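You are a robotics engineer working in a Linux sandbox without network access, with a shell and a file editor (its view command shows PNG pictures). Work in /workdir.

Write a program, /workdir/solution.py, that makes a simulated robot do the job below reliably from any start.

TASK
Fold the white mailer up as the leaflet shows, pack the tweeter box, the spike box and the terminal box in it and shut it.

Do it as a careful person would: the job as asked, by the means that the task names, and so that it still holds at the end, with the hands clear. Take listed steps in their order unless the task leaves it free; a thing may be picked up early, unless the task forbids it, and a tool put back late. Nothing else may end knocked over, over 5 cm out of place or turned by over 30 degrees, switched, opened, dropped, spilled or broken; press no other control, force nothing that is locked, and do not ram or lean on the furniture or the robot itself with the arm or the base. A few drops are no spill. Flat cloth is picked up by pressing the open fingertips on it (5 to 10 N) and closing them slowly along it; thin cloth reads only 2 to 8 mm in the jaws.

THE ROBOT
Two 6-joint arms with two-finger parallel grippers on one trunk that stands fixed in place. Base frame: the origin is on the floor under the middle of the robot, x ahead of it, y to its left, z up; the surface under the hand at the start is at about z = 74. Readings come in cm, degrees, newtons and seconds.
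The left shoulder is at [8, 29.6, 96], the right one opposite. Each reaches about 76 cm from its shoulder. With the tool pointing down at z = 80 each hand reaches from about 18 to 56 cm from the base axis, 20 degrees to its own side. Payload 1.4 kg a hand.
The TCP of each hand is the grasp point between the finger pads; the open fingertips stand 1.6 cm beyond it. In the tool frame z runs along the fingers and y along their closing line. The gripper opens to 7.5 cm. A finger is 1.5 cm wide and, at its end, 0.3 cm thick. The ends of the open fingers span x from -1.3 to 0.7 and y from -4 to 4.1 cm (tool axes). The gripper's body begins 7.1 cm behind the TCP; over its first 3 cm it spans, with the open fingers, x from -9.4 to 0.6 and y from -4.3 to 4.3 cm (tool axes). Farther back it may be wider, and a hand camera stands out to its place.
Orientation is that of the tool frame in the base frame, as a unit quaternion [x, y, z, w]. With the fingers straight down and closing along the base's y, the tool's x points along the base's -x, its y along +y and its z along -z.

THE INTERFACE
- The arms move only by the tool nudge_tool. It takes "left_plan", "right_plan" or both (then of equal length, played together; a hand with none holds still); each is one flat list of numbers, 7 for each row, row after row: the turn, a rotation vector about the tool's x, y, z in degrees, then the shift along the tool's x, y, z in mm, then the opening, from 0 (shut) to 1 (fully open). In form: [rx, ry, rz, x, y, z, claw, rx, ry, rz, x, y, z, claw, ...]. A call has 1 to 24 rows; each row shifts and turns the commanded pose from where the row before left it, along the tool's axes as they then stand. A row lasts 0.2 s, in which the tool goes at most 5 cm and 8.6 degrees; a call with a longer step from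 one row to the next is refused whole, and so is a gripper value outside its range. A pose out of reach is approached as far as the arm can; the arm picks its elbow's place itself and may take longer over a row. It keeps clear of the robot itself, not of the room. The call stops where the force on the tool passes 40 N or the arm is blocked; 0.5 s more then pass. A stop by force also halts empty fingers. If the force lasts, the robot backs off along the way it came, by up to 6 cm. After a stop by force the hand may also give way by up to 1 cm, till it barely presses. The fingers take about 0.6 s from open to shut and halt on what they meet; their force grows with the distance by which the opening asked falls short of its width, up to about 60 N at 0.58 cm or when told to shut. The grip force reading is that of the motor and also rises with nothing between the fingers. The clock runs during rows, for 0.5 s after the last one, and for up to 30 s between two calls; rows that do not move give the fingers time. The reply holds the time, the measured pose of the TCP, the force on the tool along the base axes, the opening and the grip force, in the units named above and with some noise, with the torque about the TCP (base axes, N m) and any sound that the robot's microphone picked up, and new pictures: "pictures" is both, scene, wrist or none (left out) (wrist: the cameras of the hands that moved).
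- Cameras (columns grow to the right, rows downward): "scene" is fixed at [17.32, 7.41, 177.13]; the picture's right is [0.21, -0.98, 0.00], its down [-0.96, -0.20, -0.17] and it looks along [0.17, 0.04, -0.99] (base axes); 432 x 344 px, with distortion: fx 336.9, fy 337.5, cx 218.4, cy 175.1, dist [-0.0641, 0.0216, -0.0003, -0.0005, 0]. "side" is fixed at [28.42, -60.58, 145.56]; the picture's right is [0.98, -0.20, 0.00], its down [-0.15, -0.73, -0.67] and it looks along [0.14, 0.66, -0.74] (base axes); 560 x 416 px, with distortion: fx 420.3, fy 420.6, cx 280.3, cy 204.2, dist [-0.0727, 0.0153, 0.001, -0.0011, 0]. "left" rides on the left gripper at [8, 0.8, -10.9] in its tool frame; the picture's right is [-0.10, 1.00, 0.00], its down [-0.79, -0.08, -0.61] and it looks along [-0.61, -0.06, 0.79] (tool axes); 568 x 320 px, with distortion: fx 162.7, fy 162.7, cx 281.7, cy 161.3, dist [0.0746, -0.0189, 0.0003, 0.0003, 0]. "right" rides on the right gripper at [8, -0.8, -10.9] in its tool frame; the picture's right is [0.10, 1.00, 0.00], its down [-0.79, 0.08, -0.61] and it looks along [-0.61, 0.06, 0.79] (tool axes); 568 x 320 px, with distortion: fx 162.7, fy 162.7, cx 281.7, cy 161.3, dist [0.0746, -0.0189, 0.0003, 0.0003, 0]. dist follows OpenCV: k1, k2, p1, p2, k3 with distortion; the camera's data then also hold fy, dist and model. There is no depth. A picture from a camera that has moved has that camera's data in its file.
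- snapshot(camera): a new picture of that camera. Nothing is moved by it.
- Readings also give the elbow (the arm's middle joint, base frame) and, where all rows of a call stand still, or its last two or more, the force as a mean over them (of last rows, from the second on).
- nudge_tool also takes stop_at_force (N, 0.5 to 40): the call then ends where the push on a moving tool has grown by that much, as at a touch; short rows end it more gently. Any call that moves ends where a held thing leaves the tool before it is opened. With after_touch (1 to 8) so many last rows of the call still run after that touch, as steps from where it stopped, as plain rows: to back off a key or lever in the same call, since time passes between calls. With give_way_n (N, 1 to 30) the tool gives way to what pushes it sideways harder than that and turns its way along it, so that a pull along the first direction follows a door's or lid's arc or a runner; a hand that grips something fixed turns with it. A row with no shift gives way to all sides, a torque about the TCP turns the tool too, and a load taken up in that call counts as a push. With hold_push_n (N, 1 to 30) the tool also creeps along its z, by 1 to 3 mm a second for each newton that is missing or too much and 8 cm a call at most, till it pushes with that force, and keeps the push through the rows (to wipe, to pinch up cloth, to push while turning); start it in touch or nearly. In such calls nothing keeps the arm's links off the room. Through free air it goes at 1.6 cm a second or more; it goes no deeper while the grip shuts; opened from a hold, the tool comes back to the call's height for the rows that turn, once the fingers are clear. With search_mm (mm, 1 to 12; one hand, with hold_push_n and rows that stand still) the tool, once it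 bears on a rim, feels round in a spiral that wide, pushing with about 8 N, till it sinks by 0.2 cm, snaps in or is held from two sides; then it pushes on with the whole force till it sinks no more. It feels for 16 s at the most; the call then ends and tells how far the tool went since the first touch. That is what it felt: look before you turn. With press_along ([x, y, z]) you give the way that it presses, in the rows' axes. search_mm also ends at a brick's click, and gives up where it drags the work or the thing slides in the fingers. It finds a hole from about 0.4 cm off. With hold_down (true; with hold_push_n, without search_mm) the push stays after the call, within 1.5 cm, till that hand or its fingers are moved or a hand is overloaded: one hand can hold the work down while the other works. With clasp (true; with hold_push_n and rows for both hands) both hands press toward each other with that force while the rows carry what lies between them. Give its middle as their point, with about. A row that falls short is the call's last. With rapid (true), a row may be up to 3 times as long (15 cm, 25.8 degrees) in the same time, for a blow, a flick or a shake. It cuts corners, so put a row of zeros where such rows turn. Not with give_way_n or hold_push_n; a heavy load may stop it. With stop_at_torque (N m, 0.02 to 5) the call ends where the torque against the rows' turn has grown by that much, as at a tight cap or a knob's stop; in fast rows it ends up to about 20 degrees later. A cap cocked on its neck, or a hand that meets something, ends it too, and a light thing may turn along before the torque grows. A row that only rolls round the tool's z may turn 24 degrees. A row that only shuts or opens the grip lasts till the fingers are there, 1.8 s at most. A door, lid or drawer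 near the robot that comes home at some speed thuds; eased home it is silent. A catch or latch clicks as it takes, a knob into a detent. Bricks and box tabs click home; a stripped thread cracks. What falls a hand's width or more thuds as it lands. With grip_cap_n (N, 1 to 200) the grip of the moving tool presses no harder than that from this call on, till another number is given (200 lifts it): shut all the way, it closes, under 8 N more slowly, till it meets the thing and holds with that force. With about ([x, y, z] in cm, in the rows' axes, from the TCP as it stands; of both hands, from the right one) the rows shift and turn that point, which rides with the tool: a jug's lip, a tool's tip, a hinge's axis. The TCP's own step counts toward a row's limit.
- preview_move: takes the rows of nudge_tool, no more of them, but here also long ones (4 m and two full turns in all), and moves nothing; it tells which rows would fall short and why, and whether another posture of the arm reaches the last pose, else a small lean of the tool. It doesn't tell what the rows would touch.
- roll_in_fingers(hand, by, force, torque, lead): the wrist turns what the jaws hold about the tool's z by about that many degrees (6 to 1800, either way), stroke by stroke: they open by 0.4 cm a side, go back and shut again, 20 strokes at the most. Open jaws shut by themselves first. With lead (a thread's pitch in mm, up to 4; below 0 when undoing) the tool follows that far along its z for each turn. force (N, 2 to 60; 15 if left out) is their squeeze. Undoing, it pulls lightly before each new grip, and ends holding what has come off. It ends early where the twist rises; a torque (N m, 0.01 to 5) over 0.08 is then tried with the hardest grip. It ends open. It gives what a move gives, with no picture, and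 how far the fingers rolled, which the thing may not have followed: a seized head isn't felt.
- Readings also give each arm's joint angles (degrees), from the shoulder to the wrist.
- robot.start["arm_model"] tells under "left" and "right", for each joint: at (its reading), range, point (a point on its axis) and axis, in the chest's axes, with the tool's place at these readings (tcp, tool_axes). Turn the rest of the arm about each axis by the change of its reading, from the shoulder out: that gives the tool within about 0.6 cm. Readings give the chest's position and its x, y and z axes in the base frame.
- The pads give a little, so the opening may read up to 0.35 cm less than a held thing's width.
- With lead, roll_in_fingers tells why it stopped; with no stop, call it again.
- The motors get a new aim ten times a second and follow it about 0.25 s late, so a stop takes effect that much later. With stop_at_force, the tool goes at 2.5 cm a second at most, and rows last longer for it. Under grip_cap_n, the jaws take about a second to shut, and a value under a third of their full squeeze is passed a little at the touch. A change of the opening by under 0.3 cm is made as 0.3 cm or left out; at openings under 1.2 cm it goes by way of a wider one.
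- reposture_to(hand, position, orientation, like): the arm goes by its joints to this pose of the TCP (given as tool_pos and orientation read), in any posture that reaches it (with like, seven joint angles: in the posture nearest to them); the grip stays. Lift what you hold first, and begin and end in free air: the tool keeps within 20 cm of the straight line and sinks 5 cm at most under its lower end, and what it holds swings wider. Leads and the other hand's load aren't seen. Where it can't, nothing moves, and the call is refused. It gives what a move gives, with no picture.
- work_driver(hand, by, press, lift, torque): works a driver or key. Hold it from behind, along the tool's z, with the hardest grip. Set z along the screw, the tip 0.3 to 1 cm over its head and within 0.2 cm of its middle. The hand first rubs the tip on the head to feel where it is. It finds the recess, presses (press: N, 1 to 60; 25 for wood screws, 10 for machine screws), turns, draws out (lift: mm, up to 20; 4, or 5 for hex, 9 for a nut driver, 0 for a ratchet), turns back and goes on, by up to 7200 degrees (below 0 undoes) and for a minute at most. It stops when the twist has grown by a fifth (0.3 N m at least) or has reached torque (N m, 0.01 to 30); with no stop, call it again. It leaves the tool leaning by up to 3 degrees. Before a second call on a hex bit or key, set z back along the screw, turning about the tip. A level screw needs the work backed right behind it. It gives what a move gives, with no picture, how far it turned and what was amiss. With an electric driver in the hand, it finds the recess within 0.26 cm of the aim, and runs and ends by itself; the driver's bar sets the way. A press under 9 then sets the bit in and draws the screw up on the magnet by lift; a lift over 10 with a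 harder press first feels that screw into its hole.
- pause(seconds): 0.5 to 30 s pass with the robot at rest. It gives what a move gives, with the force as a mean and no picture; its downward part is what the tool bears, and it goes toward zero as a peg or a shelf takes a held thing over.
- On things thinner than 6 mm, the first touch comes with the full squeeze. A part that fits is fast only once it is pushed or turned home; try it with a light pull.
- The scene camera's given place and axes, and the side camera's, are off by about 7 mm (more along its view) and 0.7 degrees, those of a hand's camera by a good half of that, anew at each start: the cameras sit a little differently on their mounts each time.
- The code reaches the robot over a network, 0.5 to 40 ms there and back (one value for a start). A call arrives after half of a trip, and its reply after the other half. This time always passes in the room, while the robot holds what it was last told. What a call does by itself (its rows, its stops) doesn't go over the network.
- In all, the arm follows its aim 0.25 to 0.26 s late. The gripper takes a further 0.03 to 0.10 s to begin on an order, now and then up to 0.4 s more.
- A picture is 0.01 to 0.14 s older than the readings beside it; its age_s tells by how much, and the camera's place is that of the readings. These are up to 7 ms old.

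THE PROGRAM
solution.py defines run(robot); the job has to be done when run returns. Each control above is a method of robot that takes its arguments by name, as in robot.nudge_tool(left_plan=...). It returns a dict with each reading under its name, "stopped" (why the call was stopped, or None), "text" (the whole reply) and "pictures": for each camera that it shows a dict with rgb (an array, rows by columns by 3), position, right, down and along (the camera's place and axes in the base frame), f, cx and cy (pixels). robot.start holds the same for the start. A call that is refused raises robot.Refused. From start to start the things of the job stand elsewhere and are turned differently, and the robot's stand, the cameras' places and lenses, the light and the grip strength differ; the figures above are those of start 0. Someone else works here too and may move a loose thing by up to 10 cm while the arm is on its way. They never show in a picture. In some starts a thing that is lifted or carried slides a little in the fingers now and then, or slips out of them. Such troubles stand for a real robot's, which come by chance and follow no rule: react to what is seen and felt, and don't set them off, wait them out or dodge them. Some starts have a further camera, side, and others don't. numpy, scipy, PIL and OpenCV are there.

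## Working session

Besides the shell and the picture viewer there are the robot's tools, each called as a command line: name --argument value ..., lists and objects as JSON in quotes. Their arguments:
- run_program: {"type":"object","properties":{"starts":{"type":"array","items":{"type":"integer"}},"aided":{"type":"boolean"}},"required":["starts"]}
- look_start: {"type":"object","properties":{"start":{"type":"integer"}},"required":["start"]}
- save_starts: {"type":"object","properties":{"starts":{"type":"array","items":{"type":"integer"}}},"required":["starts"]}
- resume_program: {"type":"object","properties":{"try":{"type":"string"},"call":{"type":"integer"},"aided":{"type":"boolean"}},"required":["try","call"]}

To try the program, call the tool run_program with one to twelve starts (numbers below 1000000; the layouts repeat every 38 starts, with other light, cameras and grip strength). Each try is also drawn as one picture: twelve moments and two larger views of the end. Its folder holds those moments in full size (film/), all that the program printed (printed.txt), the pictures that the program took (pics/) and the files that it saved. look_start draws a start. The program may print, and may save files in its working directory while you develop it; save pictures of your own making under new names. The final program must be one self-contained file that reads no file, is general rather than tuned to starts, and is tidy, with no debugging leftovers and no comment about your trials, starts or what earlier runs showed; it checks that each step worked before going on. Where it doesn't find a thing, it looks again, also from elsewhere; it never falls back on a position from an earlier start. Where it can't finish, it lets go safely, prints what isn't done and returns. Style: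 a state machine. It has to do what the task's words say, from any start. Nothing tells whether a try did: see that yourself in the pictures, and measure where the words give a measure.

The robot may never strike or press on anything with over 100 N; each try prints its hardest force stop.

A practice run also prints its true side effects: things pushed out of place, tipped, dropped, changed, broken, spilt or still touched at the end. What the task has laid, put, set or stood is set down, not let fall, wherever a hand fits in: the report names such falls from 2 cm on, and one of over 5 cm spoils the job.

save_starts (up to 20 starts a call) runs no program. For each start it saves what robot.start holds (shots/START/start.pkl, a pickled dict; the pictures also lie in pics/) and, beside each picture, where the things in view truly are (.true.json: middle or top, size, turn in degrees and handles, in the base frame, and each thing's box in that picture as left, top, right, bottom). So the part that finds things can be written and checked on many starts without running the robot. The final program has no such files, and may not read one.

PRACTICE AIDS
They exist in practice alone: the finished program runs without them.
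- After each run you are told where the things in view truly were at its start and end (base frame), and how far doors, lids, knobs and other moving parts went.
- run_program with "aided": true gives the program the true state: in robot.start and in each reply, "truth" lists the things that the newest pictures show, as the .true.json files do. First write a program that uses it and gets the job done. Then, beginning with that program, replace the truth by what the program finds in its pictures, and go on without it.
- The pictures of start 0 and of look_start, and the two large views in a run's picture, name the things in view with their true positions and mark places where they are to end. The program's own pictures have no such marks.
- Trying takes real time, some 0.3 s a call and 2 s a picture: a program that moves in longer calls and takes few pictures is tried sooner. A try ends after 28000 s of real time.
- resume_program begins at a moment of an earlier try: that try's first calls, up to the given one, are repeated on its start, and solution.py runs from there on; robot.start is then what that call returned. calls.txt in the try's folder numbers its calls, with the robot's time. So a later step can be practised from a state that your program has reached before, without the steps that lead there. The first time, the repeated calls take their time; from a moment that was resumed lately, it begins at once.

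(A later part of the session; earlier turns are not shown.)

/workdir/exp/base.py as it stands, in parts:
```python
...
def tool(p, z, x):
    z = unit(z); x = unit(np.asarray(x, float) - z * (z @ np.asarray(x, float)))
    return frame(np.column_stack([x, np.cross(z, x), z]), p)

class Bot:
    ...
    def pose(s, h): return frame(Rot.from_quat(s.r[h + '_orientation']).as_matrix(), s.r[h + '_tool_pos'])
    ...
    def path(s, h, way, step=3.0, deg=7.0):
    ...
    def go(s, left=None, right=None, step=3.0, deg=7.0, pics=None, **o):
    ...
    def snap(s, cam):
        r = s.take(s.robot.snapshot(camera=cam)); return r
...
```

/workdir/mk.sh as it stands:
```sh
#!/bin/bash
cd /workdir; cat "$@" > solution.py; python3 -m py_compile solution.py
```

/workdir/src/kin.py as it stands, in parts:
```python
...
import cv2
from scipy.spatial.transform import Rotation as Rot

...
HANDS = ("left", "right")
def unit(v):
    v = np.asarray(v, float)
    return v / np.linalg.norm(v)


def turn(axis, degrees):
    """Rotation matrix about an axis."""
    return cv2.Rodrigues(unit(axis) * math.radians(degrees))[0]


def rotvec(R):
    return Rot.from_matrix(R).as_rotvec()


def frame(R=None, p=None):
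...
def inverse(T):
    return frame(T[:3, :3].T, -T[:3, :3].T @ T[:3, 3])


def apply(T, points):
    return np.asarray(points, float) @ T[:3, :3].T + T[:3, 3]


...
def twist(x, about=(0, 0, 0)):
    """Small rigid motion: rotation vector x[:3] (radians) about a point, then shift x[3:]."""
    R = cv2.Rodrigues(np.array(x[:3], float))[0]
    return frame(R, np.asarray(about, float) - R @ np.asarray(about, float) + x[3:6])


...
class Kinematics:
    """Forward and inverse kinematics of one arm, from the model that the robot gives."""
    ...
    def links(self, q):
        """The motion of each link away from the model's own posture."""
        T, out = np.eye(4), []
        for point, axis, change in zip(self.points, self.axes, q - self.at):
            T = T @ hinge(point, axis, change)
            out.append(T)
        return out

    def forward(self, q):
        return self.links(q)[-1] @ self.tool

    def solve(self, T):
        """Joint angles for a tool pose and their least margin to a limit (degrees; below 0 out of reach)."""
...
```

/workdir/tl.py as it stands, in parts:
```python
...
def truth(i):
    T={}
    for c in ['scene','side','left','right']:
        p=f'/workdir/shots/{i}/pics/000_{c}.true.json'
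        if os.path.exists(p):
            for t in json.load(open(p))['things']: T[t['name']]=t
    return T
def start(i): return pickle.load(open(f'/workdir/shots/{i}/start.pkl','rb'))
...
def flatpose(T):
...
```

View /workdir/tmp/a.png

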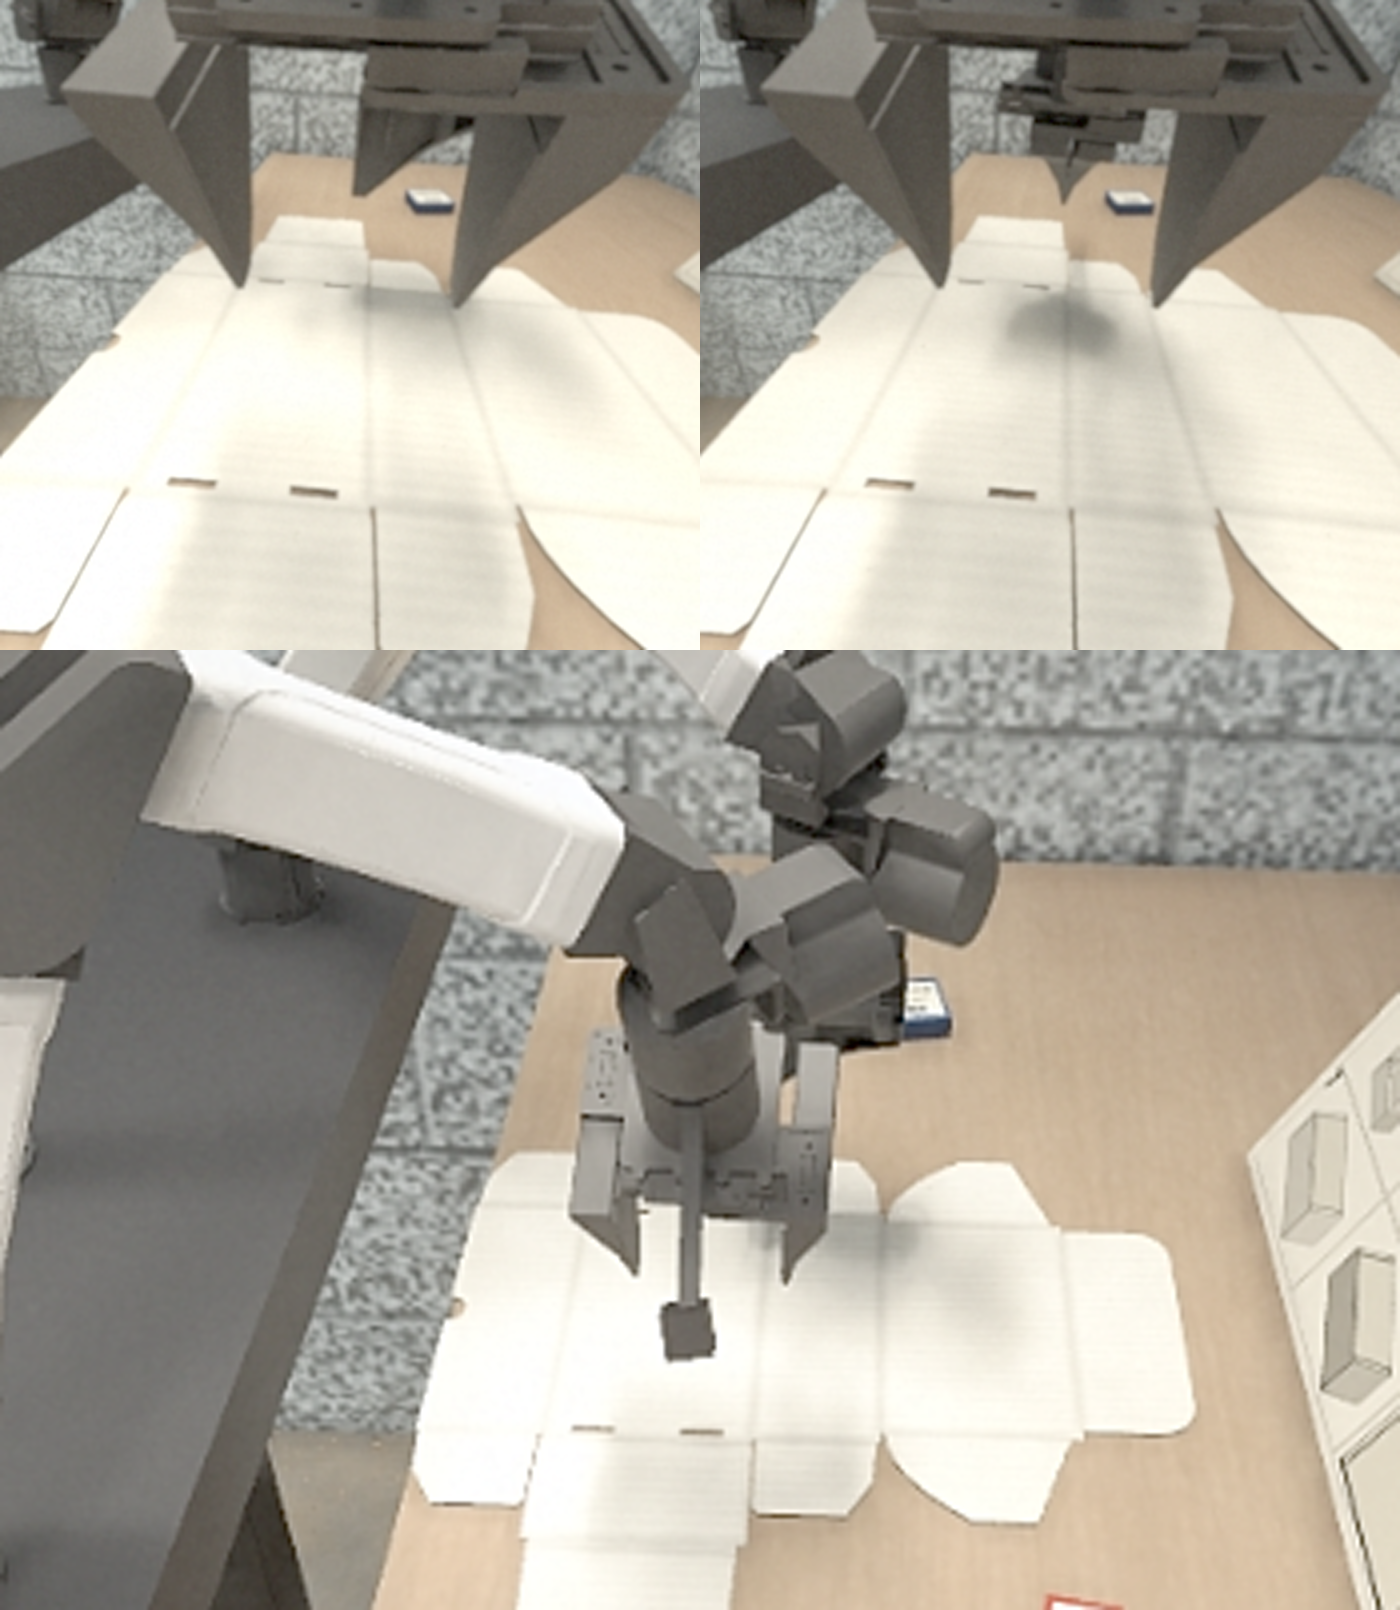

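```bash
cd /workdir; cat > tmp/cal.py <<'E'
import sys; sys.path[:0]=['/workdir','/workdir/src']
from tl import *; from kin import *
from scipy.ndimage import map_coordinates
from scipy.optimize import least_squares
np.set_printoptions(precision=2,suppress=True,linewidth=170)
SEG=[[(1.2,-13.15),(9.9,-13.15)],[(10.4,-12.93),(12.7,-12.8)],[(12.8,-12.8),(15.3,-11.4)],[(15.35,-11.3),(15.35,-6.7)],[(15.7,-6.02),(17.4,-6.02)],[(18.4,-5.6),(25.2,-5.3)],[(25.3,-5.2),(25.3,-4.5)],[(25.5,-4.1),(25.5,-2.2)],[(25.3,-1.7),(25.3,1.7)],[(25.5,2.2),(25.5,4.1)],[(25.2,5.3),(18.4,5.6)],[(17.4,6.02),(15.7,6.02)],[(15.35,6.7),(15.35,11.3)],[(15.3,11.4),(12.8,12.8)],[(12.2,14.6),(13.55,15.8)],[(13.55,15.8),(15.45,18.3)],[(15.5,18.5),(15.5,21.6)],[(15.4,21.75),(9.5,23.85)],[(8.7,25.2),(8.7,29)],[(6.4,31.3),(0,31.3)]]
def samples(SEG,d=.5):
    P=[];N=[];I=[]
    for k,(a,b) in enumerate(SEG):
        a=np.array(a);b=np.array(b);L=np.linalg.norm(b-a);n=max(1,int(L/d));t=(b-a)/L
        for j in range(n):
            p=a+(b-a)*(j+.5)/n
            for s in(1,-1): P.append([s*p[0],p[1],0]);N.append([s*t[1],-t[0],0]);I.append(k+(j+.5)/n)
    return np.array(P),np.array(N),np.array(I)
P0,N0,I0=samples(SEG)
def camT(p): return frame(Rot.from_matrix(np.array([p['right'],p['down'],p['along']]).T).as_matrix(),p['position'])
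def pj(p,C,P):
    X=apply(inverse(C),P); z=np.maximum(X[:,2],1)
    x=X[:,0]/z; y=X[:,1]/z; k1,k2,p1,p2,k3=p['dist']; r2=np.minimum(x*x+y*y,4.2); f=1+k1*r2+k2*r2*r2
    return np.stack([p['f']*(x*f+2*p1*x*y+p2*(r2+2*x*x))+p['cx'],p['fy']*(y*f+p1*(r2+2*y*y)+2*p2*x*y)+p['cy']],-1)
def fit(p,M,C):
    im=p['rgb'].astype(np.float32); H,W=im.shape[:2]
    P=apply(M,P0);N=N0@M[:3,:3].T
    for L in (22,14,8,4,3):
        u=pj(p,C,P); t=pj(p,C,P+.1*np.cross(Z,N))-u; o=pj(p,C,P+.1*N)-u
        n=np.c_[t[:,1],-t[:,0]]; n/=np.linalg.norm(n,axis=1)[:,None]+1e-9; n*=np.sign((n*o).sum(1))[:,None]
        s=np.arange(-L-3,L+3.1,.5); q=u[:,None]+n[:,None]*s[None,:,None]
        pr=np.stack([map_coordinates(im[...,c],[q[...,1],q[...,0]],order=1,cval=np.nan) for c in range(3)],-1)
        ch=(pr[...,0]-pr[...,2])/(pr[...,0]+pr[...,2]+1)
        B=pr[...,2]; g=(B[:,4:-8]-B[:,8:-4]); ok=(ch[:,12:]-ch[:,:-12]>.06)&(B[:,:-12]>B[:,12:]*1.15)&(pr[:,12:,0]>.45*pr[:,:-12,0])
        g=np.nan_to_num(g*ok); k=g.argmax(1); r=np.arange(len(k)); good=g[r,k]>10
        off=np.zeros(len(k))
        for i in np.where(good)[0]:
            w=np.clip(g[i,max(0,k[i]-3):k[i]+4]-.5*g[i,k[i]],0,None); off[i]=(w*s[6:-6][max(0,k[i]-3):k[i]+4]).sum()/w.sum()
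        tg=(u+n*off[:,None])[good]; nn=n[good]
        f=lambda x:((pj(p,twist(x,C[:3,3])@C,P[good])-tg)*nn).sum(1)
        res=least_squares(f,np.zeros(6),loss='cauchy',f_scale=L/8,x_scale=[.03]*3+[1]*3); C=twist(res.x,C[:3,3])@C
    sc=(o*n).sum(1)[good]*10
    J=res.jac; cov=np.linalg.inv(J.T@J+1e-6*np.eye(6))*.3**2
    return C,res.fun,good,sc,np.sqrt(np.diag(cov))
if __name__=='__main__':
  log=pickle.load(open(sys.argv[1]+'/log.pkl','rb')); st=int(sys.argv[1].split('start')[1])
  x,y,a=flatpose(truth(st)); M=frame(turn(Z,np.degrees(a)),[x,y,74.28])
  E=[];out=[]
  for tag,r,pics,cmd in log:
    if tag not in pics: continue
    p=pics[tag]; C0=camT(p); C,res,good,sc,sd=fit(p,M,C0)
    m=np.abs(res)<1.5
    if tag in HANDS:
        T=frame(Rot.from_quat(r[tag+'_orientation']).as_matrix(),r[tag+'_tool_pos']); Tt=C@inverse(C0)@T
        q=np.array(r[tag+'_joint angles'])[Kinematics.USED]
        print(tag,good.sum(),'%.2f'%np.median(np.abs(res)),q.round(),'dp',Tt[:3,3]-T[:3,3],'rot base',np.degrees(rotvec(Tt[:3,:3]@T[:3,:3].T)),'sd %.2f'%sd[3:].max())
        E+=list(zip(I0[good][m],(-res/sc)[m])); out.append((tag,q,T,C0,C,sd,r))
    else: print(tag,good.sum(),np.median(np.abs(res)),C[:3,3]-C0[:3,3],np.degrees(rotvec(C[:3,:3]@C0[:3,:3].T)))
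  E=np.array(E)
  for k in range(len(SEG)):
    e=E[(E[:,0]>k)&(E[:,0]<k+1)]; print(SEG[k],len(e),np.array([np.median(e[e[:,0]<=k+.5,1]),np.median(e[e[:,0]>=k+.5,1])]))
  pickle.dump(out,open(f'/workdir/tmp/cal{st}.pkl','wb'))
E
python3 tmp/cal.py runs/004_start28
```

```text
scene 238 0.11838347598766648 [-0.18  0.48 -1.82] [-0.32 -0.22  0.24]
side 237 0.11668925676400568 [ 0.12  0.32 -0.35] [-0.21 -0.19 -0.09]
left 200 0.14 [ 25.   6. 133.  20.  91.  14.] dp [-0.03  0.72  0.11] rot base [ 2.76  1.61 -1.71] sd 0.02
left 144 0.12 [ 61.  52.  52.  84. 112.  14.] dp [0.98 0.76 0.56] rot base [ 3.46  0.28 -2.13] sd 0.08
left 156 0.13 [ 64.  25. 111.  48. 113. -34.] dp [1.18 0.63 0.62] rot base [ 4.01  0.27 -1.95] sd 0.03
left 132 0.11 [44. 41. 85. 41. 63. 99.] dp [ 0.46  1.22 -0.54] rot base [ 2.94 -0.41 -1.57] sd 0.04
left 149 0.11 [ 24.  17. 123.  42.  74.  73.] dp [0.15 0.47 0.13] rot base [ 2.13  0.73 -2.22] sd 0.04
left 198 0.12 [ 18.  31.  86.  65.  84. -11.] dp [0.29 0.3  0.6 ] rot base [ 1.62  1.81 -2.45] sd 0.03
left 154 0.10 [58. 39. 84. 50. 96. 17.] dp [0.88 1.32 0.22] rot base [ 3.48 -0.01 -2.2 ] sd 0.05
left 138 0.13 [ 28.  34. 105.  21.  80.  24.] dp [-0.03  0.74 -0.13] rot base [ 2.85  1.07 -1.89] sd 0.06
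left 67 0.12 [ 39.  44.  83.  76.  83. 113.] dp [0.69 0.43 0.69] rot base [ 2.01  0.96 -2.45] sd 0.12
left 130 0.13 [ 37.  34.  91.  52. 112.  -6.] dp [0.21 0.39 0.66] rot base [ 3.08  1.88 -2.29] sd 0.03
left 161 0.15 [ 26.  27. 114.  36.  90.  14.] dp [0.13 0.52 0.52] rot base [ 2.37  1.83 -2.42] sd 0.02
left 156 0.08 [ 42.  11. 135.  16. 100.  87.] dp [ 0.19  0.97 -0.28] rot base [ 3.66  0.59 -1.74] sd 0.04
left 138 0.13 [ -0.  28. 111.  22.  52.  89.] dp [-0.16 -0.3  -0.38] rot base [ 1.84  1.43 -1.22] sd 0.04
left 165 0.13 [44. 28. 97. 33. 74. 84.] dp [ 0.31  1.18 -0.58] rot base [ 3.34 -0.42 -1.45] sd 0.04
right 127 0.08 [ 58.  19. 114.  29. 108. -27.] dp [-0.6   0.13  0.02] rot base [-0.19 -1.32 -1.28] sd 0.07
right 146 0.10 [ 62.  27. 106.  38. 109. -22.] dp [-0.5   0.09 -0.02] rot base [-0.11 -1.55 -1.02] sd 0.04
right 194 0.10 [ 16.  10. 131.   9.  87. -36.] dp [-0.65  0.42  0.2 ] rot base [-0.25 -0.6  -1.14] sd 0.02
right 216 0.14 [ 35.  24. 101.  52.  88.  35.] dp [-0.03  0.41  0.16] rot base [-1.24 -1.4  -1.21] sd 0.03
right 195 0.15 [48. 42. 75. 64. 86. 43.] dp [ 0.04  0.5  -0.01] rot base [-1.27 -1.55 -1.15] sd 0.04
right 138 0.14 [ 43.  15. 125.  37. 101. -48.] dp [-0.53  0.16  0.31] rot base [-0.21 -1.33 -0.84] sd 0.03
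right 182 0.13 [ 52.  42.  81.  70. 109.  26.] dp [-0.11  0.66 -0.15] rot base [-0.32 -2.16 -0.8 ] sd 0.03
right 159 0.19 [ 43.  27. 101.  47.  82.  14.] dp [-0.3   0.44  0.16] rot base [-1.25 -1.3  -1.03] sd 0.03
right 185 0.13 [ 40.  21. 112.  37.  92. -68.] dp [-0.62  0.08  0.23] rot base [-0.56 -1.15 -0.9 ] sd 0.02
right 124 0.11 [16. 47. 91. 36. 49. 73.] dp [0.06 0.24 0.02] rot base [-1.86 -0.03 -0.74] sd 0.02
right 167 0.12 [ 41.  43.  65.  71.  97. 103.] dp [0.25 0.11 0.16] rot base [-0.82 -1.04 -1.  ] sd 0.05
right 135 0.11 [37. 43. 74. 55. 88. -8.] dp [-0.57  0.4   0.13] rot base [-0.95 -1.22 -0.97] sd 0.03
right 182 0.17 [51. 52. 71. 76. 98. 38.] dp [ 0.09  0.58 -0.23] rot base [-0.63 -2.14 -0.7 ] sd 0.04
right 146 0.16 [ 47.  55.  66.  71. 120. -45.] dp [-0.64  0.47  0.08] rot base [ 0.03 -1.94 -0.4 ] sd 0.04
[(1.2, -13.15), (9.9, -13.15)] 131 [-0.01 -0.01]
[(10.4, -12.93), (12.7, -12.8)] 26 [-0.05 -0.06]
[(12.8, -12.8), (15.3, -11.4)] 149 [-0.01 -0.  ]
[(15.35, -11.3), (15.35, -6.7)] 335 [0.02 0.02]
[(15.7, -6.02), (17.4, -6.02)] 111 [0.01 0.01]
[(18.4, -5.6), (25.2, -5.3)] 453 [0.   0.01]
[(25.3, -5.2), (25.3, -4.5)] 30 [-0.04 -0.04]
[(25.5, -4.1), (25.5, -2.2)] 86 [-0.1  -0.12]
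[(25.3, -1.7), (25.3, 1.7)] 185 [-0.02 -0.02]
[(25.5, 2.2), (25.5, 4.1)] 76 [-0.1 -0.1]
[(25.2, 5.3), (18.4, 5.6)] 448 [0.01 0.  ]
[(17.4, 6.02), (15.7, 6.02)] 121 [0.01 0.01]
[(15.35, 6.7), (15.35, 11.3)] 359 [0.04 0.04]
[(15.3, 11.4), (12.8, 12.8)] 197 [0.02 0.02]
[(12.2, 14.6), (13.55, 15.8)] 115 [0.03 0.03]
[(13.55, 15.8), (15.45, 18.3)] 224 [0.07 0.08]
[(15.5, 18.5), (15.5, 21.6)] 205 [0.01 0.01]
[(15.4, 21.75), (9.5, 23.85)] 406 [-0.01  0.  ]
[(8.7, 25.2), (8.7, 29)] 247 [0.01 0.01]
[(6.4, 31.3), (0, 31.3)] 383 [-0.   -0.01]
```

```bash
cd /workdir; cat > tmp/cal2.py <<'E'
import sys; sys.path[:0]=['/workdir','/workdir/src']
from tl import *; from kin import *
from scipy.optimize import least_squares
np.set_printoptions(precision=2,suppress=True,linewidth=170)
st=int(sys.argv[1]); D=pickle.load(open(f'/workdir/tmp/cal{st}.pkl','rb')); s=start(st)
def grav(k,q):
    L=k.links(q); T=L[-1]@k.tool
    pts=[apply(L[1],(k.points[1]+k.points[2])/2),apply(L[2],(k.points[2]+k.points[3])/2),apply(L[3],k.points[4]),apply(L[4],k.points[5]),apply(T,[-4.4,0,-9])]
    ms=[1.47,.98,.47,.37,.7]; out=[]
    for j in range(6):
        a=L[j][:3,:3]@k.axes[j]; p=apply(L[j],k.points[j])
        out.append(sum(np.cross(c-p,-9.81*m*Z)@a/100 for i,(c,m) in enumerate(zip(pts,ms)) if i+1>=j))
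    return np.array(out)
for h in HANDS:
    k=Kinematics(s['arm_model'][h],frame(None,[0,0,96])); d=[x for x in D if x[0]==h]
    Q=[k.solve(x[2])[0] for x in d]; G=np.array([grav(k,q) for q in Q])
    def err(x,i,extra=0):
        _,q,T,C0,C,sd,r=d[i]; q=Q[i]
        dq=x[:6]+extra
        if len(x)>12: dq=dq+x[12:18]*G[i]
        Tt=k.forward(q+dq)@inverse(k.forward(q))@T; Cp=Tt@inverse(T)@C0@twist(np.r_[np.radians(x[6:9]),x[9:12]])
        A=inverse(C0)@T; Tm=C@A; Tp=Cp@A
        return np.r_[Tm[:3,3]-Tp[:3,3],np.degrees(rotvec(C[:3,:3]@Cp[:3,:3].T))]
    W=np.array([1,1,1,.5,.5,.5])*10
    for n in (12,18):
        res=least_squares(lambda x:np.r_[np.concatenate([err(x,i)*W for i in range(len(d))]),x[:6]/2,x[6:12]/.3,x[12:]/1],np.zeros(n))
        E=np.array([err(res.x,i) for i in range(len(d))]); print(h,res.x,'rms',np.sqrt((E**2).mean(0)))
    for i in range(len(d)):
        e=least_squares(lambda e:np.r_[err(res.x,i,e)*W,e/2],np.zeros(6)).x
        print(e,'dq',np.sign(Q[i]-Q[i-1]).astype(int),'G',G[i][1:])
E
python3 tmp/cal2.py 28
```

```text
left [-0.27  1.55 -2.59  3.67  1.56 -2.46 -0.12 -0.13 -0.04  0.09  0.11 -0.09] rms [0.34 0.43 0.16 0.25 0.27 0.18]
left [-0.33  1.37 -3.38  3.86  1.58 -2.55 -0.38 -0.27 -0.13  0.02  0.02  0.13  0.   -0.    0.14  1.02 -1.51 -0.  ] rms [0.27 0.38 0.15 0.32 0.21 0.19]
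[ 0.12 -0.21  0.48 -0.59 -0.28  0.21] dq [-1 -1  1 -1  1 -1] G [ 5.79  4.91  0.81 -0.01 -0.  ]
[-0.34  0.93 -1.39  0.53  0.21  0.05] dq [ 1  1 -1  1  1  1] G [11.62  4.94 -0.09 -0.24 -0.  ]
[-0.99  0.1   0.42 -0.58  0.33 -0.76] dq [ 1 -1  1 -1  1 -1] G [ 7.89  4.35  0.07 -0.26  0.  ]
[-0.58 -0.05  0.06  0.37  0.34 -0.75] dq [-1  1 -1 -1 -1  1] G [10.71  5.21  0.56  0.29  0.  ]
[ 0.47  0.09 -0.11 -0.    0.22  0.42] dq [-1 -1  1  1  1 -1] G [6.62 4.2  0.14 0.18 0.  ]
[ 0.54  0.92 -1.79  0.92  0.03  0.4 ] dq [-1  1 -1  1  1 -1] G [9.37 4.99 0.11 0.07 0.  ]
[-0.65 -0.2   0.51 -0.24  0.14 -0.7 ] dq [ 1  1 -1 -1  1  1] G [10.46  5.12  0.39 -0.06 -0.  ]
[ 0.23 -0.22  0.18 -0.13 -0.01 -0.04] dq [-1 -1  1 -1 -1  1] G [ 9.59  4.95  0.81  0.1  -0.  ]
[-0.03  1.18 -2.87  2.16  0.07  0.41] dq [ 1  1 -1  1  1  1] G [ 9.98  4.13 -0.5   0.07 -0.  ]
[ 0.45  0.2  -0.51  0.28 -0.33  0.33] dq [-1 -1  1 -1  1 -1] G [ 9.67  4.96  0.28 -0.24 -0.  ]
[ 0.43 -0.   -0.46  0.81 -0.09  0.25] dq [-1 -1  1 -1 -1  1] G [ 8.16  4.3   0.29  0.   -0.  ]
[-0.17 -0.16  0.88 -1.12 -0.47 -0.16] dq [ 1 -1  1 -1  1  1] G [ 6.05  4.44  0.71 -0.11 -0.  ]
[ 1.23 -0.38  0.39 -0.66  0.29  1.23] dq [-1  1 -1  1 -1  1] G [8.74 4.83 0.71 0.38 0.  ]
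[-0.3  -0.34  0.71 -0.5   0.2  -0.48] dq [ 1  1 -1  1  1 -1] G [9.46 5.48 0.81 0.17 0.  ]
right [ 0.73 -0.29  0.82 -0.79  1.46  1.71 -0.17 -0.09 -0.12  0.37  0.28 -0.11] rms [0.09 0.08 0.11 0.26 0.18 0.22]
right [ 0.72 -0.96 -0.09 -0.65  1.46  1.69 -0.1  -0.1  -0.14  0.39  0.21  0.02 -0.    0.05  0.18  0.38  0.53 -0.  ] rms [0.07 0.06 0.1  0.2  0.2  0.21]
[ 0.05  0.5  -0.42  0.26  0.35  0.08] dq [ 1 -1  1 -1 -1  1] G [ 7.83  5.08  0.71 -0.19 -0.  ]
[-0.14  0.38 -0.13  0.04  0.19 -0.14] dq [ 1  1 -1  1  1  1] G [ 8.66  4.84  0.44 -0.21 -0.  ]
[ 0.01 -0.33  0.23 -0.16 -0.25 -0.23] dq [-1 -1  1 -1 -1 -1] G [ 6.46  5.03  1.03  0.03 -0.  ]
[ 0.15 -0.28  0.17 -0.04  0.26  0.33] dq [ 1  1 -1  1  1  1] G [8.39 4.94 0.27 0.03 0.  ]
[ 0.05  0.17 -0.28  0.15  0.29  0.3 ] dq [ 1  1 -1  1 -1  1] G [10.69  5.05  0.15  0.04  0.  ]
[-0.05  0.   -0.3   0.47 -0.26 -0.13] dq [-1 -1  1 -1  1 -1] G [ 6.53  4.32  0.28 -0.12 -0.  ]
[ 0.    0.26 -0.16  0.06 -0.06  0.41] dq [ 1  1 -1  1  1  1] G [10.16  4.49 -0.24 -0.21 -0.  ]
[ 0.24  0.02 -0.14  0.18  0.28  0.18] dq [-1 -1  1 -1 -1 -1] G [8.78 4.91 0.33 0.08 0.  ]
[ 0.14  0.19 -0.34  0.19  0.05 -0.09] dq [-1 -1  1 -1  1 -1] G [ 7.83  4.84  0.47 -0.02 -0.  ]
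[ 0.09 -0.76  0.84 -0.56  0.13  0.14] dq [-1  1 -1 -1 -1  1] G [10.71  4.55  0.37  0.43  0.  ]
[-0.05 -0.22  0.23 -0.02 -0.16  0.  ] dq [ 1 -1 -1  1  1  1] G [10.99  5.21  0.2  -0.08 -0.  ]
[ 0.08 -0.46  0.76 -0.46  0.12 -0.09] dq [-1  1  1 -1 -1 -1] G [11.08  5.29  0.42  0.02 -0.  ]
[-0.12  0.11  0.09 -0.2  -0.05  0.25] dq [ 1  1 -1  1  1  1] G [10.99  4.36 -0.38 -0.09 -0.  ]
[ 0.06  0.19 -0.26  0.24 -0.19  0.15] dq [-1  1 -1 -1  1 -1] G [11.5   4.61 -0.18 -0.32  0.  ]
```

```bash
cd /workdir; cat > tmp/cal3.py <<'E'
exec(open('/workdir/tmp/cal2.py').read().split('for h in HANDS')[0])
import itertools
SD={'off':np.ones(6)*2,'cam':np.array([.3]*6),'bshift':np.ones(3),'btilt':np.ones(2),'scale':np.ones(6)*2,'grav':np.ones(6),'len':np.ones(2)*.5,'back':np.ones(6)*.5,'gsign':np.ones(6)*.5}
for h in HANDS:
    k=Kinematics(s['arm_model'][h],frame(None,[0,0,96])); d=[x for x in D if x[0]==h]
    Q=[k.solve(x[2])[0] for x in d]; G=np.array([grav(k,q) for q in Q]); Gm=G-G.mean(0)
    for extra in ([],['bshift'],['btilt'],['scale'],['len'],['back'],['bshift','btilt'],['bshift','btilt','back'],['bshift','btilt','scale'],['bshift','btilt','grav'],['bshift','btilt','gsign'],['bshift','btilt','len']):
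        names=['off','cam']+extra; sd=np.concatenate([SD[n] for n in names])
        def un(x):
            o={n:np.zeros(len(SD[n])) for n in SD};i=0
            for n in names: o[n]=x[i:i+len(SD[n])]; i+=len(SD[n])
            return o
        def err(x,i):
            o=un(x); _,q,T,C0,C,_,r=d[i]; q=Q[i]
            dq=o['off']+o['scale']*np.radians(q-k.at)+o['grav']*Gm[i]+o['back']*np.sign(Q[i]-Q[i-1])+o['gsign']*np.tanh(G[i]/.1)
            L=k.links(q+dq); Tt=L[-1]@k.tool@inverse(k.forward(q))@T
            Tt[:3,3]+=o['len'][0]*L[1][:3,:3]@unit(k.points[2]-k.points[1])+o['len'][1]*L[2][:3,:3]@unit(k.points[3]-k.points[2])
            Tt=twist(np.r_[np.radians(o['btilt']),0,o['bshift']],k.points[0])@Tt
            Cp=Tt@inverse(T)@C0@twist(np.r_[np.radians(o['cam'][:3]),o['cam'][3:]])
            A=inverse(C0)@T; Tm=C@A; Tp=Cp@A
            return np.r_[Tm[:3,3]-Tp[:3,3],np.degrees(rotvec(C[:3,:3]@Cp[:3,:3].T))]
        W=np.array([1,1,1,.5,.5,.5])*10
        res=least_squares(lambda x:np.r_[np.concatenate([err(x,i)*W for i in range(len(d))]),x/sd],np.zeros(len(sd)))
        E=np.array([err(res.x,i) for i in range(len(d))]); o=un(res.x); print(h,'rms',np.sqrt((E**2).mean(0)),*[f'{n}{o[n]}' for n in names])
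E
python3 tmp/cal3.py 28
```

```text
left rms [0.34 0.43 0.16 0.25 0.27 0.18] off[-0.27  1.55 -2.59  3.67  1.56 -2.46] cam[-0.12 -0.13 -0.04  0.09  0.11 -0.09]
left rms [0.09 0.17 0.15 0.22 0.2  0.19] off[ 0.52 -0.63  1.77  1.63  1.67 -1.77] cam[-0.16 -0.24 -0.17  0.08  0.35 -0.62] bshift[ 1.62 -0.44 -0.19]
left rms [0.33 0.4  0.15 0.21 0.24 0.15] off[-0.31  2.94 -2.82  3.7   1.31 -2.51] cam[-0.22 -0.12 -0.03  0.1   0.1  -0.08] btilt[-0.52 -1.11]
left rms [0.15 0.21 0.16 0.29 0.15 0.39] off[-0.18  2.17 -2.57  3.03  1.64 -2.53] cam[-0.39 -0.29 -0.17  0.07  0.25 -0.3 ] scale[-1.62 -0.78 -0.43 -0.94  0.75  0.13]
left rms [0.29 0.44 0.15 0.23 0.28 0.18] off[-0.3   0.85 -1.3   3.13  1.55 -2.49] cam[-0.16 -0.14 -0.05  0.07 -0.    0.03] len[0.4  0.26]
left rms [0.26 0.33 0.17 0.23 0.25 0.3 ] off[-0.28  1.95 -2.8   3.52  1.48 -2.42] cam[-0.25 -0.11 -0.05  0.16  0.16 -0.26] back[-0.37 -0.03 -0.03 -0.2   0.11 -0.04]
left rms [0.08 0.13 0.09 0.18 0.16 0.14] off[ 0.48 -0.01  1.47  2.09  1.13 -1.77] cam[-0.22 -0.24 -0.17  0.13  0.37 -0.65] bshift[ 1.66 -0.46 -0.46] btilt[-0.02 -0.98]
left rms [0.07 0.1  0.09 0.15 0.13 0.1 ] off[ 0.43  0.29  1.35  1.93  1.24 -1.8 ] cam[-0.23 -0.22 -0.15  0.12  0.37 -0.68] bshift[ 1.59 -0.44 -0.38] btilt[-0.13 -0.96] back[-0.12 -0.14 -0.2  -0.15 -0.07 -0.01]
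left rms [0.05 0.07 0.08 0.08 0.13 0.11] off[ 0.37 -0.05  1.13  2.3   1.15 -1.92] cam[-0.14 -0.21 -0.15  0.12  0.36 -0.56] bshift[ 1.52 -0.48 -0.7 ] btilt[-0.18 -1.14] scale[-0.4  -0.21 -0.68 -0.99 -0.54  0.05]
left rms [0.06 0.1  0.08 0.14 0.15 0.13] off[ 0.37 -0.02  1.44  2.32  1.14 -1.89] cam[-0.15 -0.18 -0.12  0.1   0.28 -0.45] bshift[ 1.61 -0.51 -0.4 ] btilt[-0.22 -1.18] grav[ 0.    0.04  0.17  0.4   0.9  -0.  ]
left rms [0.08 0.13 0.09 0.11 0.14 0.14] off[ 0.41  0.17  1.15  2.21  1.03 -1.84] cam[-0.21 -0.18 -0.13  0.13  0.31 -0.53] bshift[ 1.6  -0.46 -0.46] btilt[-0.14 -1.21] gsign[-0.    0.01  0.07  0.23  0.16 -0.  ]
left rms [0.06 0.06 0.08 0.16 0.17 0.14] off[ 0.46  0.11  0.95  2.32  1.21 -1.8 ] cam[-0.19 -0.23 -0.17  0.15  0.5  -0.79] bshift[ 1.88 -0.69 -0.64] btilt[ 0.02 -0.82] len[-0.24 -0.41]
right rms [0.09 0.08 0.11 0.26 0.18 0.22] off[ 0.73 -0.29  0.82 -0.79  1.46  1.71] cam[-0.17 -0.09 -0.12  0.37  0.28 -0.11]
right rms [0.08 0.08 0.1  0.25 0.14 0.21] off[ 0.36 -0.2   0.92 -0.97  1.43  1.37] cam[-0.21 -0.11 -0.15  0.36  0.21 -0.06] bshift[-0.18  0.22  0.16]
right rms [0.09 0.08 0.06 0.25 0.14 0.15] off[ 0.67 -0.07  0.81 -0.79  0.93  1.7 ] cam[-0.21 -0.07 -0.1   0.33  0.29 -0.12] btilt[-0.33 -0.54]
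right rms [0.06 0.07 0.09 0.21 0.18 0.14] off[ 1.5  -0.19  1.2  -1.31  1.47  1.55] cam[-0.12 -0.11 -0.15  0.42  0.35 -0.19] scale[-0.59 -0.69 -0.8  -0.65 -0.41  0.13]
right rms [0.09 0.08 0.09 0.26 0.18 0.21] off[ 0.72 -0.03  0.51 -0.75  1.46  1.7 ] cam[-0.16 -0.08 -0.12  0.39  0.27 -0.08] len[ 0.02 -0.16]
right rms [0.08 0.07 0.1  0.22 0.17 0.15] off[ 0.73 -0.13  0.68 -0.8   1.51  1.71] cam[-0.18 -0.06 -0.1   0.37  0.25 -0.2 ] back[-0.15  0.01  0.02  0.01 -0.11 -0.01]
right rms [0.08 0.08 0.07 0.25 0.12 0.15] off[ 0.4  -0.04  1.   -0.93  0.94  1.45] cam[-0.25 -0.09 -0.12  0.32  0.25 -0.1 ] bshift[-0.09  0.2   0.06] btilt[-0.25 -0.55]
right rms [0.05 0.07 0.05 0.19 0.12 0.07] off[ 0.38  0.31  0.23 -0.47  0.89  1.44] cam[-0.27 -0.12 -0.14  0.32  0.22 -0.2 ] bshift[-0.19  0.11 -0.1 ] btilt[-0.26 -0.63] back[-0.16  0.03  0.05 -0.06 -0.09 -0.04]
right rms [0.04 0.07 0.05 0.12 0.11 0.1 ] off[ 0.84  0.03  0.62 -0.66  0.84  1.24] cam[-0.19 -0.17 -0.2   0.37  0.24 -0.08] bshift[-0.17  0.21 -0.28] btilt[-0.07 -0.85] scale[-0.42 -0.21 -0.62 -1.08 -0.65  0.07]
right rms [0.06 0.05 0.04 0.09 0.11 0.14] off[ 0.34  0.1   0.75 -0.49  0.74  1.37] cam[-0.16 -0.14 -0.17  0.33  0.14  0.08] bshift[-0.12  0.21  0.04] btilt[-0.09 -0.96] grav[-0.    0.05  0.11  0.67  1.09 -0.  ]
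right rms [0.08 0.07 0.05 0.11 0.08 0.15] off[ 0.28  0.49  0.69 -0.94  0.93  1.31] cam[-0.2  -0.1  -0.14  0.34  0.15  0.03] bshift[-0.18  0.23  0.18] btilt[ 0.04 -0.96] gsign[ 0.    0.03  0.04  0.24  0.26 -0.  ]
right rms [0.06 0.06 0.07 0.24 0.12 0.15] off[ 0.39 -0.17  0.6  -0.5   0.98  1.44] cam[-0.24 -0.09 -0.13  0.34  0.31 -0.19] bshift[ 0.08  0.34 -0.35] btilt[-0.27 -0.47] len[ 0.01 -0.32]
```

```bash
cd /workdir; cat > src/calib.py <<'E'


class ArmErrors:
    """Where the tool truly is for given motor readings: joint offsets, mount, sag and play, learnt from pictures."""
    MASSES = (1.47, 0.98, 0.47, 0.37, 0.7)
    OFFSET, SHIFT, TILT, SAG, PLAY = slice(0, 6), slice(6, 9), slice(9, 11), slice(11, 15), slice(15, 17)
    CAMERA = slice(17, 23)
    MEAN = np.array([0.0] * 11 + [0.04, 0.12, 0.35, 0.5] + [0.12, 0.15] + [0.0] * 6)
    SPREAD = np.array([2.0] * 6 + [1.2] * 3 + [0.7] * 2 + [0.04, 0.06, 0.25, 0.4] + [0.1] * 2 + [0.3] * 3 + [0.3] * 3)

    def __init__(self, kin):
        self.kin = kin
        self.x = self.MEAN.copy()
        self.views = []

    def load(self, q):
        """Gravity's torque on the four lifting joints, about its usual value (N m)."""
        kin, L = self.kin, self.kin.links(q)
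        p = kin.points
        centres = np.array([apply(L[1], (p[1] + p[2]) / 2), apply(L[2], (p[2] + p[3]) / 2), apply(L[3], p[4]),
                            apply(L[4], p[5]), apply(L[5] @ kin.tool, [-4.4, 0, -9])])
        out = np.zeros(4)
        for j in range(1, 5):
            lever = np.array(self.MASSES[j - 1:]) @ (centres[j - 1:] - apply(L[j], p[j]))
            axis = L[j][:3, :3] @ kin.axes[j]
            out[j - 1] = 0.0981 * (lever[0] * axis[1] - lever[1] * axis[0])
        return out - [9.0, 4.8, 0.0, 0.0]

    def predict(self, x, q, load):
        q = q + x[self.OFFSET]
        q[1:5] += x[self.SAG] * load
        q[3:5] += x[self.PLAY] * np.tanh(load[2:] / 0.1)
        mount = twist(np.r_[np.radians(x[self.TILT]), 0, x[self.SHIFT]], self.kin.points[0])
        return mount @ self.kin.forward(q)

    def true(self, read):
        """The true tool pose for a pose as read."""
        q = self.kin.solve(read)[0]
        return self.predict(self.x, q, self.load(q)) @ inverse(self.kin.forward(q)) @ read

    def read(self, true):
        """The reading at which the tool truly has this pose."""
        read = true
        for _ in range(3):
            read = read @ inverse(self.true(read)) @ true
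        return read

    def mounted(self, x, camera_in_tool):
        c = x[self.CAMERA]
        return camera_in_tool @ twist(np.r_[np.radians(c[:3]), c[3:]])

    def camera(self, read, camera_as_read):
        return self.true(read) @ self.mounted(self.x, inverse(read) @ camera_as_read)

    def add_view(self, read, camera_as_read, camera_true):
        q = self.kin.solve(read)[0]
        self.views.append((q, self.load(q), inverse(self.kin.forward(q)) @ read,
                           inverse(read) @ camera_as_read, camera_true))

    def misfit(self, x):
        out = []
        for q, load, rest, camera_in_tool, seen in self.views:
            tool = self.predict(x, q, load) @ rest
            D = inverse(tool) @ seen @ inverse(self.mounted(x, camera_in_tool))
            out.append(np.r_[D[:3, 3] / 0.07, np.degrees(cv2.Rodrigues(D[:3, :3])[0].ravel()) / 0.15])
        return np.array(out)

    def fit(self):
        self.x = least_squares(lambda x: np.r_[self.misfit(x).ravel(), (x - self.MEAN) / self.SPREAD],
                               self.x, loss="soft_l1", f_scale=2.0, max_nfev=12).x
E
sed -i 's/^from scipy.spatial.transform import Rotation as Rot/from scipy.optimize import least_squares\nfrom scipy.spatial.transform import Rotation as Rot/' src/kin.py
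cat > tmp/cal4.py <<'E'
import sys; sys.path[:0]=['/workdir']
from tl import *
exec(open('/workdir/src/kin.py').read()+open('/workdir/src/calib.py').read())
np.set_printoptions(precision=2,suppress=True,linewidth=170)
st=int(sys.argv[1]); D=pickle.load(open(f'/workdir/tmp/cal{st}.pkl','rb')); s=start(st); o={}
for h in HANDS:
    e=ArmErrors(Kinematics(s['arm_model'][h],frame(None,[0,0,96])))
    for x in D:
        if x[0]==h: e.add_view(x[2],x[3],x[4])
    e.fit(); print(e.x, np.sqrt((e.misfit(e.x)**2).mean(0))); o[h]=e.x
pickle.dump(o,open(f'/workdir/tmp/x{st}.pkl','wb'))
E
time python3 tmp/cal4.py 28
cat > exp/base2.py <<'E'

class CBot(Bot):
    """all poses in true coordinates"""
    def __init__(s, robot, st, M):
        s.cal = False
        Bot.__init__(s, robot)
        s.err = {h: ArmErrors(s.kin[h]) for h in HANDS}
        for h, x in pickle.load(open(f'/workdir/tmp/x{st}.pkl', 'rb')).items(): s.err[h].x = x
        s.M = M
    def true(s, h): return s.err[h].true(s.pose(h))
    def loc(s, h): return inverse(s.M) @ s.true(h)
    def lcmd(s, h): return inverse(s.M) @ s.err[h].true(s.cmd[h])
    def conv(s, h, w):
        if w is None: return None
        out = []
        for x in (w if isinstance(w, list) else [w]):
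            x = x if isinstance(x, tuple) else (x,)
            out.append((None if x[0] is None else s.err[h].read(s.M @ x[0]),) + x[1:])
        return out
    def mv(s, left=None, right=None, **o):
        return s.go(s.conv('left', left), s.conv('right', right), **o)
    def settle(s, h, T, n=3, tol=0.08):
        goal = s.err[h].read(s.M @ T)
        for k in range(n):
            e = goal[:3, 3] - s.pose(h)[:3, 3]
            if np.linalg.norm(e) < tol: break
            C = s.cmd[h].copy(); C[:3, 3] += e; s.go(**{h: C})
    def show(s, tag, h):
        T = s.loc(h); print(tag, h, 'p', T[:3, 3], 'cmd', s.lcmd(h)[:3, 3], 'F', s.M[:3, :3].T @ s.r[h + '_force'], 'g', s.r[h + '_opening'])
    def angles(s, cam='scene'):
        r = s.snap(cam); o = {}
        for t in r.get('truth', []):
            n = t['name'].replace('white mailer', '').strip()
            if 'now' in t:
                if abs(t['now']) > .5: o[n] = t['now']
            elif n == '': o['pose'] = (apply(inverse(s.M), t['centre']).round(1).tolist(), t['yaw'], t.get('tilt'))
        print('   t=%.0f' % s.r['time_s'], o); return o
def up(T, dz, dx=0, dy=0):
    T = T.copy(); T[:3, 3] += [dx, dy, dz]; return T
M28 = frame(turn(Z, -90.25), [35.47, 1.8, 74.0])
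E
python3 -c "
from tl import *
x=flatpose(truth(28));print(x,np.degrees(x[2]))"
cat > exp/e2.py <<'E'
def run(robot):
    b = CBot(robot, 28, M28)
    # mailer frame: X to robot's right, Y away from the robot
    b.mv(left=[(tool([-25, 0, 20], -Z, -Y), 0)], right=[(tool([10, 3, 12], -Z, -Y), 0)], step=4)
    h = 'right'
    for ax, a in [(X, 0), (X, 10), (X, 20), (X, 30), (X, 42), (X, -12), (X, -25), (Y, 15), (Y, 30), (Y, -15), (Y, -30), (Y, -50), (X, 0)]:
        R = turn(ax, a) @ tool([0, 0, 0], -Z, -Y)[:3, :3]
        T = frame(R, [6, 3, 3.0])
        b.mv(**{h: [up(T, 1), T]})
        b.mv(**{h: [up(T, -2.8)]}, step=.15, stop_at_force=5)
        T = b.loc(h); print(ax, a, 'down in tool', -T[2, :3], 'support %.2f' % (T[2, 3] - .28), 'F', b.r[h + '_force'], 'read-cmd')
        b.mv(**{h: [up(T, 2)]})
E
./mk.sh src/kin.py src/calib.py exp/base.py exp/base2.py exp/e2.py
```

```text
[ 0.36 -0.2   1.37  2.42  1.09 -1.9   1.64 -0.54 -0.57 -0.22 -1.2   0.05  0.13  0.31  0.59  0.11  0.08 -0.18 -0.16 -0.11  0.11  0.29 -0.47] [1.16 1.12 1.22 0.82 1.09 0.85]
[ 0.32  0.27  0.81 -0.78  0.86  1.34 -0.11  0.23  0.09  0.03 -1.05  0.05  0.12  0.4   0.7   0.12  0.15 -0.16 -0.12 -0.14  0.35  0.13  0.08] [0.91 0.77 0.62 0.48 0.68 0.93]
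[35.46616747  1.7983229  -1.56733559] -89.80171415211596
real	0m2.067s
user	0m2.175s
sys	0m0.064s
```

run_program --starts '[28]' --aided true

```text
start 28: the program ran to its end; ended at 81 s after 40 calls; force stops 0; side effects: none; picture: runs/005_start28/film.png
truly, at the start (base frame, cm): white mailer middle [35.5, 1.8, 74.1], turned -90.0 degrees; tweeter box middle [50.2, 34.7, 74.9], turned 11.0 degrees; white mailer inside top [35.9, 1.8, 74.3], turned -90.0 degrees; spike box middle [58.6, -23.6, 74.8], turned 80.0 degrees; terminal box middle [41.7, -29.9, 74.8], turned 43.0 degrees; white mailer left outer wall middle [35.4, 15.8, 74.1], turned to -0.0 degrees (shut 90.0, open 0.0); white mailer left front ear middle [26.0, 14.4, 74.1], turned to -0.0 degrees (shut 90.0, open 0.0); white mailer left wall top middle [35.4, 19.8, 74.1], turned to 0.0 degrees (shut 90.0, open 0.0); red lead middle [36.4, -63.0, 74.3]; white mailer front wall middle [25.9, 1.8, 74.1], turned to -0.0 degrees (shut 90.0, open 0.0); white mailer left back ear middle [44.8, 14.5, 74.1], turned to 0.0 degrees (shut 90.0, open 0.0); white mailer left inner wall middle [35.4, 23.7, 74.1], turned to 0.0 degrees (shut 90.0, open 0.0); white mailer back wall middle [45.0, 1.8, 74.1], turned to -0.0 degrees (shut 90.0, open 0.0); red plug middle [48.8, -60.6, 74.7], turned -90.0 degrees; red plug middle [48.8, -65.4, 74.7], turned -90.0 degrees; white mailer right front ear middle [26.1, -10.9, 74.1], turned to -0.0 degrees (shut 90.0, open 0.0)
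truly, at the end (base frame, cm): white mailer middle [35.5, 2.0, 74.1], turned -90.0 degrees; tweeter box middle [50.2, 34.7, 74.9], turned 11.0 degrees; white mailer inside top [35.9, 2.0, 74.3], turned -90.0 degrees; spike box middle [58.6, -23.6, 74.8], turned 80.0 degrees; terminal box middle [41.7, -29.9, 74.8], turned 43.0 degrees; white mailer right outer wall middle [35.5, -12.0, 74.2], turned to 0.0 degrees (shut 90.0, open 0.0); white mailer right back ear middle [45.0, -10.6, 74.2], turned to 0.0 degrees (shut 90.0, open 0.0); white mailer back wall middle [45.1, 2.0, 74.1], turned to -0.0 degrees (shut 90.0, open 0.0); white mailer right wall top middle [35.6, -16.0, 74.2], turned to -0.0 degrees (shut 90.0, open 0.0); white mailer right front ear middle [26.1, -10.7, 74.2], turned to -0.0 degrees (shut 90.0, open 0.0); white mailer front wall middle [26.0, 2.0, 74.2], turned to 0.0 degrees (shut 90.0, open 0.0); white mailer right inner wall middle [35.6, -19.9, 74.2], turned to -0.0 degrees (shut 90.0, open 0.0); white mailer right lid wing middle [54.5, -9.9, 74.2], turned to 0.0 degrees (shut 90.0, open 0.0); white mailer lid middle [54.5, 2.0, 74.2], turned to 0.0 degrees (shut 90.0, open 0.0); white mailer left inner wall middle [35.4, 23.9, 74.2], turned to -0.0 degrees (shut 90.0, open 0.0); white mailer left back ear middle [44.9, 14.6, 74.2], turned to 0.0 degrees (shut 90.0, open 0.0)
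truly, parts that move: white mailer left outer wall turns from 90 (shut) to 0 (open) degrees: -0 at the start, -0 to -0 on the way, 0 at the end; white mailer left front ear turns from 90 (shut) to 0 (open) degrees: -0 at the start, -0 to -0 on the way, -0 at the end; white mailer left wall top turns from 90 (shut) to 0 (open) degrees: 0 at the start, 0 to 0 on the way, 0 at the end; white mailer front wall turns from 90 (shut) to 0 (open) degrees: -0 at the start, -0 to -0 on the way, 0 at the end; white mailer left back ear turns from 90 (shut) to 0 (open) degrees: 0 at the start, 0 to 0 on the way, 0 at the end; white mailer left inner wall turns from 90 (shut) to 0 (open) degrees: 0 at the start, 0 to 0 on the way, -0 at the end; white mailer back wall turns from 90 (shut) to 0 (open) degrees: -0 at the start, -0 to -0 on the way, -0 at the end; white mailer right front ear turns from 90 (shut) to 0 (open) degrees: -0 at the start, -0 to -0 on the way, -0 at the end
ed in row 18 (right hand): the force on the tool changed by as much as was asked; the commanded pose now lies on the row's line, as far along as the tool got
[1. 0. 0.] -12 down in tool [-0.2   0.    0.98] support 1.99 F [2.5, 0.5, -0.4] read-cmd
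  !! margin right (np.float64(-7.365315558713121), 1) [30.03 82.51 24.8  95.37 76.01 26.66]
  !! margin right (np.float64(-5.742628974059102), 0) [30.04 83.46 25.47 93.74 76.01 26.67]
  stopped: stopped in row 15 (right hand): the force on the tool changed by as much as was asked; the commanded pose now lies on the row's line, as far along as the tool got
[1. 0. 0.] -25 down in tool [-0.39  0.    0.92] support 2.01 F [1.2, 0.5, -0.1] read-cmd
  !! margin right (np.float64(-0.5024581293835126), 0) [30.33 76.   36.27 88.5  76.99 27.34]
  stopped: stopped in row 17 (right hand): the force on the tool changed by as much as was asked; the commanded pose now lies on the row's line, as far along as the tool got
[0. 1. 0.] 15 down in tool [ 0.01 -0.27  0.96] support 1.85 F [0.8, 0.9, 1.0] read-cmd
  stopped: stopped in row 15 (right hand): the force on the tool changed by as much as was asked; the commanded pose now lies on the row's line, as far along as the tool got
[0. 1. 0.] 30 down in tool [-0.01 -0.5   0.86] support 1.73 F [0.4, -0.8, -0.1] read-cmd
  stopped: stopped in row 18 (right hand): the force on the tool changed by as much as was asked; the commanded pose now lies on the row's line, as far along as the tool got
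[0. 1. 0.] -15 down in tool [-0.01  0.26  0.97] support 1.88 F [0.6, 1.3, 0.2] read-cmd
  !! margin right (np.float64(-4.8980426775807615), 2) [ 42.14  77.92  31.1   92.9  110.35  45.22]
  !! margin right (np.float64(-3.202111925299647), 0) [ 42.16  78.81  31.9   91.2  110.34  45.23]
  stopped: stopped in row 17 (right hand): the force on the tool changed by as much as was asked; the commanded pose now lies on the row's line, as far along as the tool got
[0. 1. 0.] -30 down in tool [0.   0.47 0.88] support 2.18 F [-2.1, -1.5, 0.3] read-cmd
  !! margin right (np.float64(-50.12404358214499), 3) [ 45.74  91.91  13.78 115.61 120.86  56.54]
  !! margin right (np.float64(-49.20679998901924), 0) [ 45.76  93.09  13.78 114.45 120.84  56.56]
[0. 1. 0.] -50 down in tool [0.   0.48 0.88] support 1.75 F [-0.5, -1.4, 1.3] read-cmd
  !! margin right (np.float64(-37.50313929653711), 0) [ 45.19  93.26  13.78 108.8  118.33  53.45]
[1. 0. 0.] 0 down in tool [ 0.01 -0.36  0.93] support 1.78 F [-1.1, -2.2, 3.0] read-cmd
```

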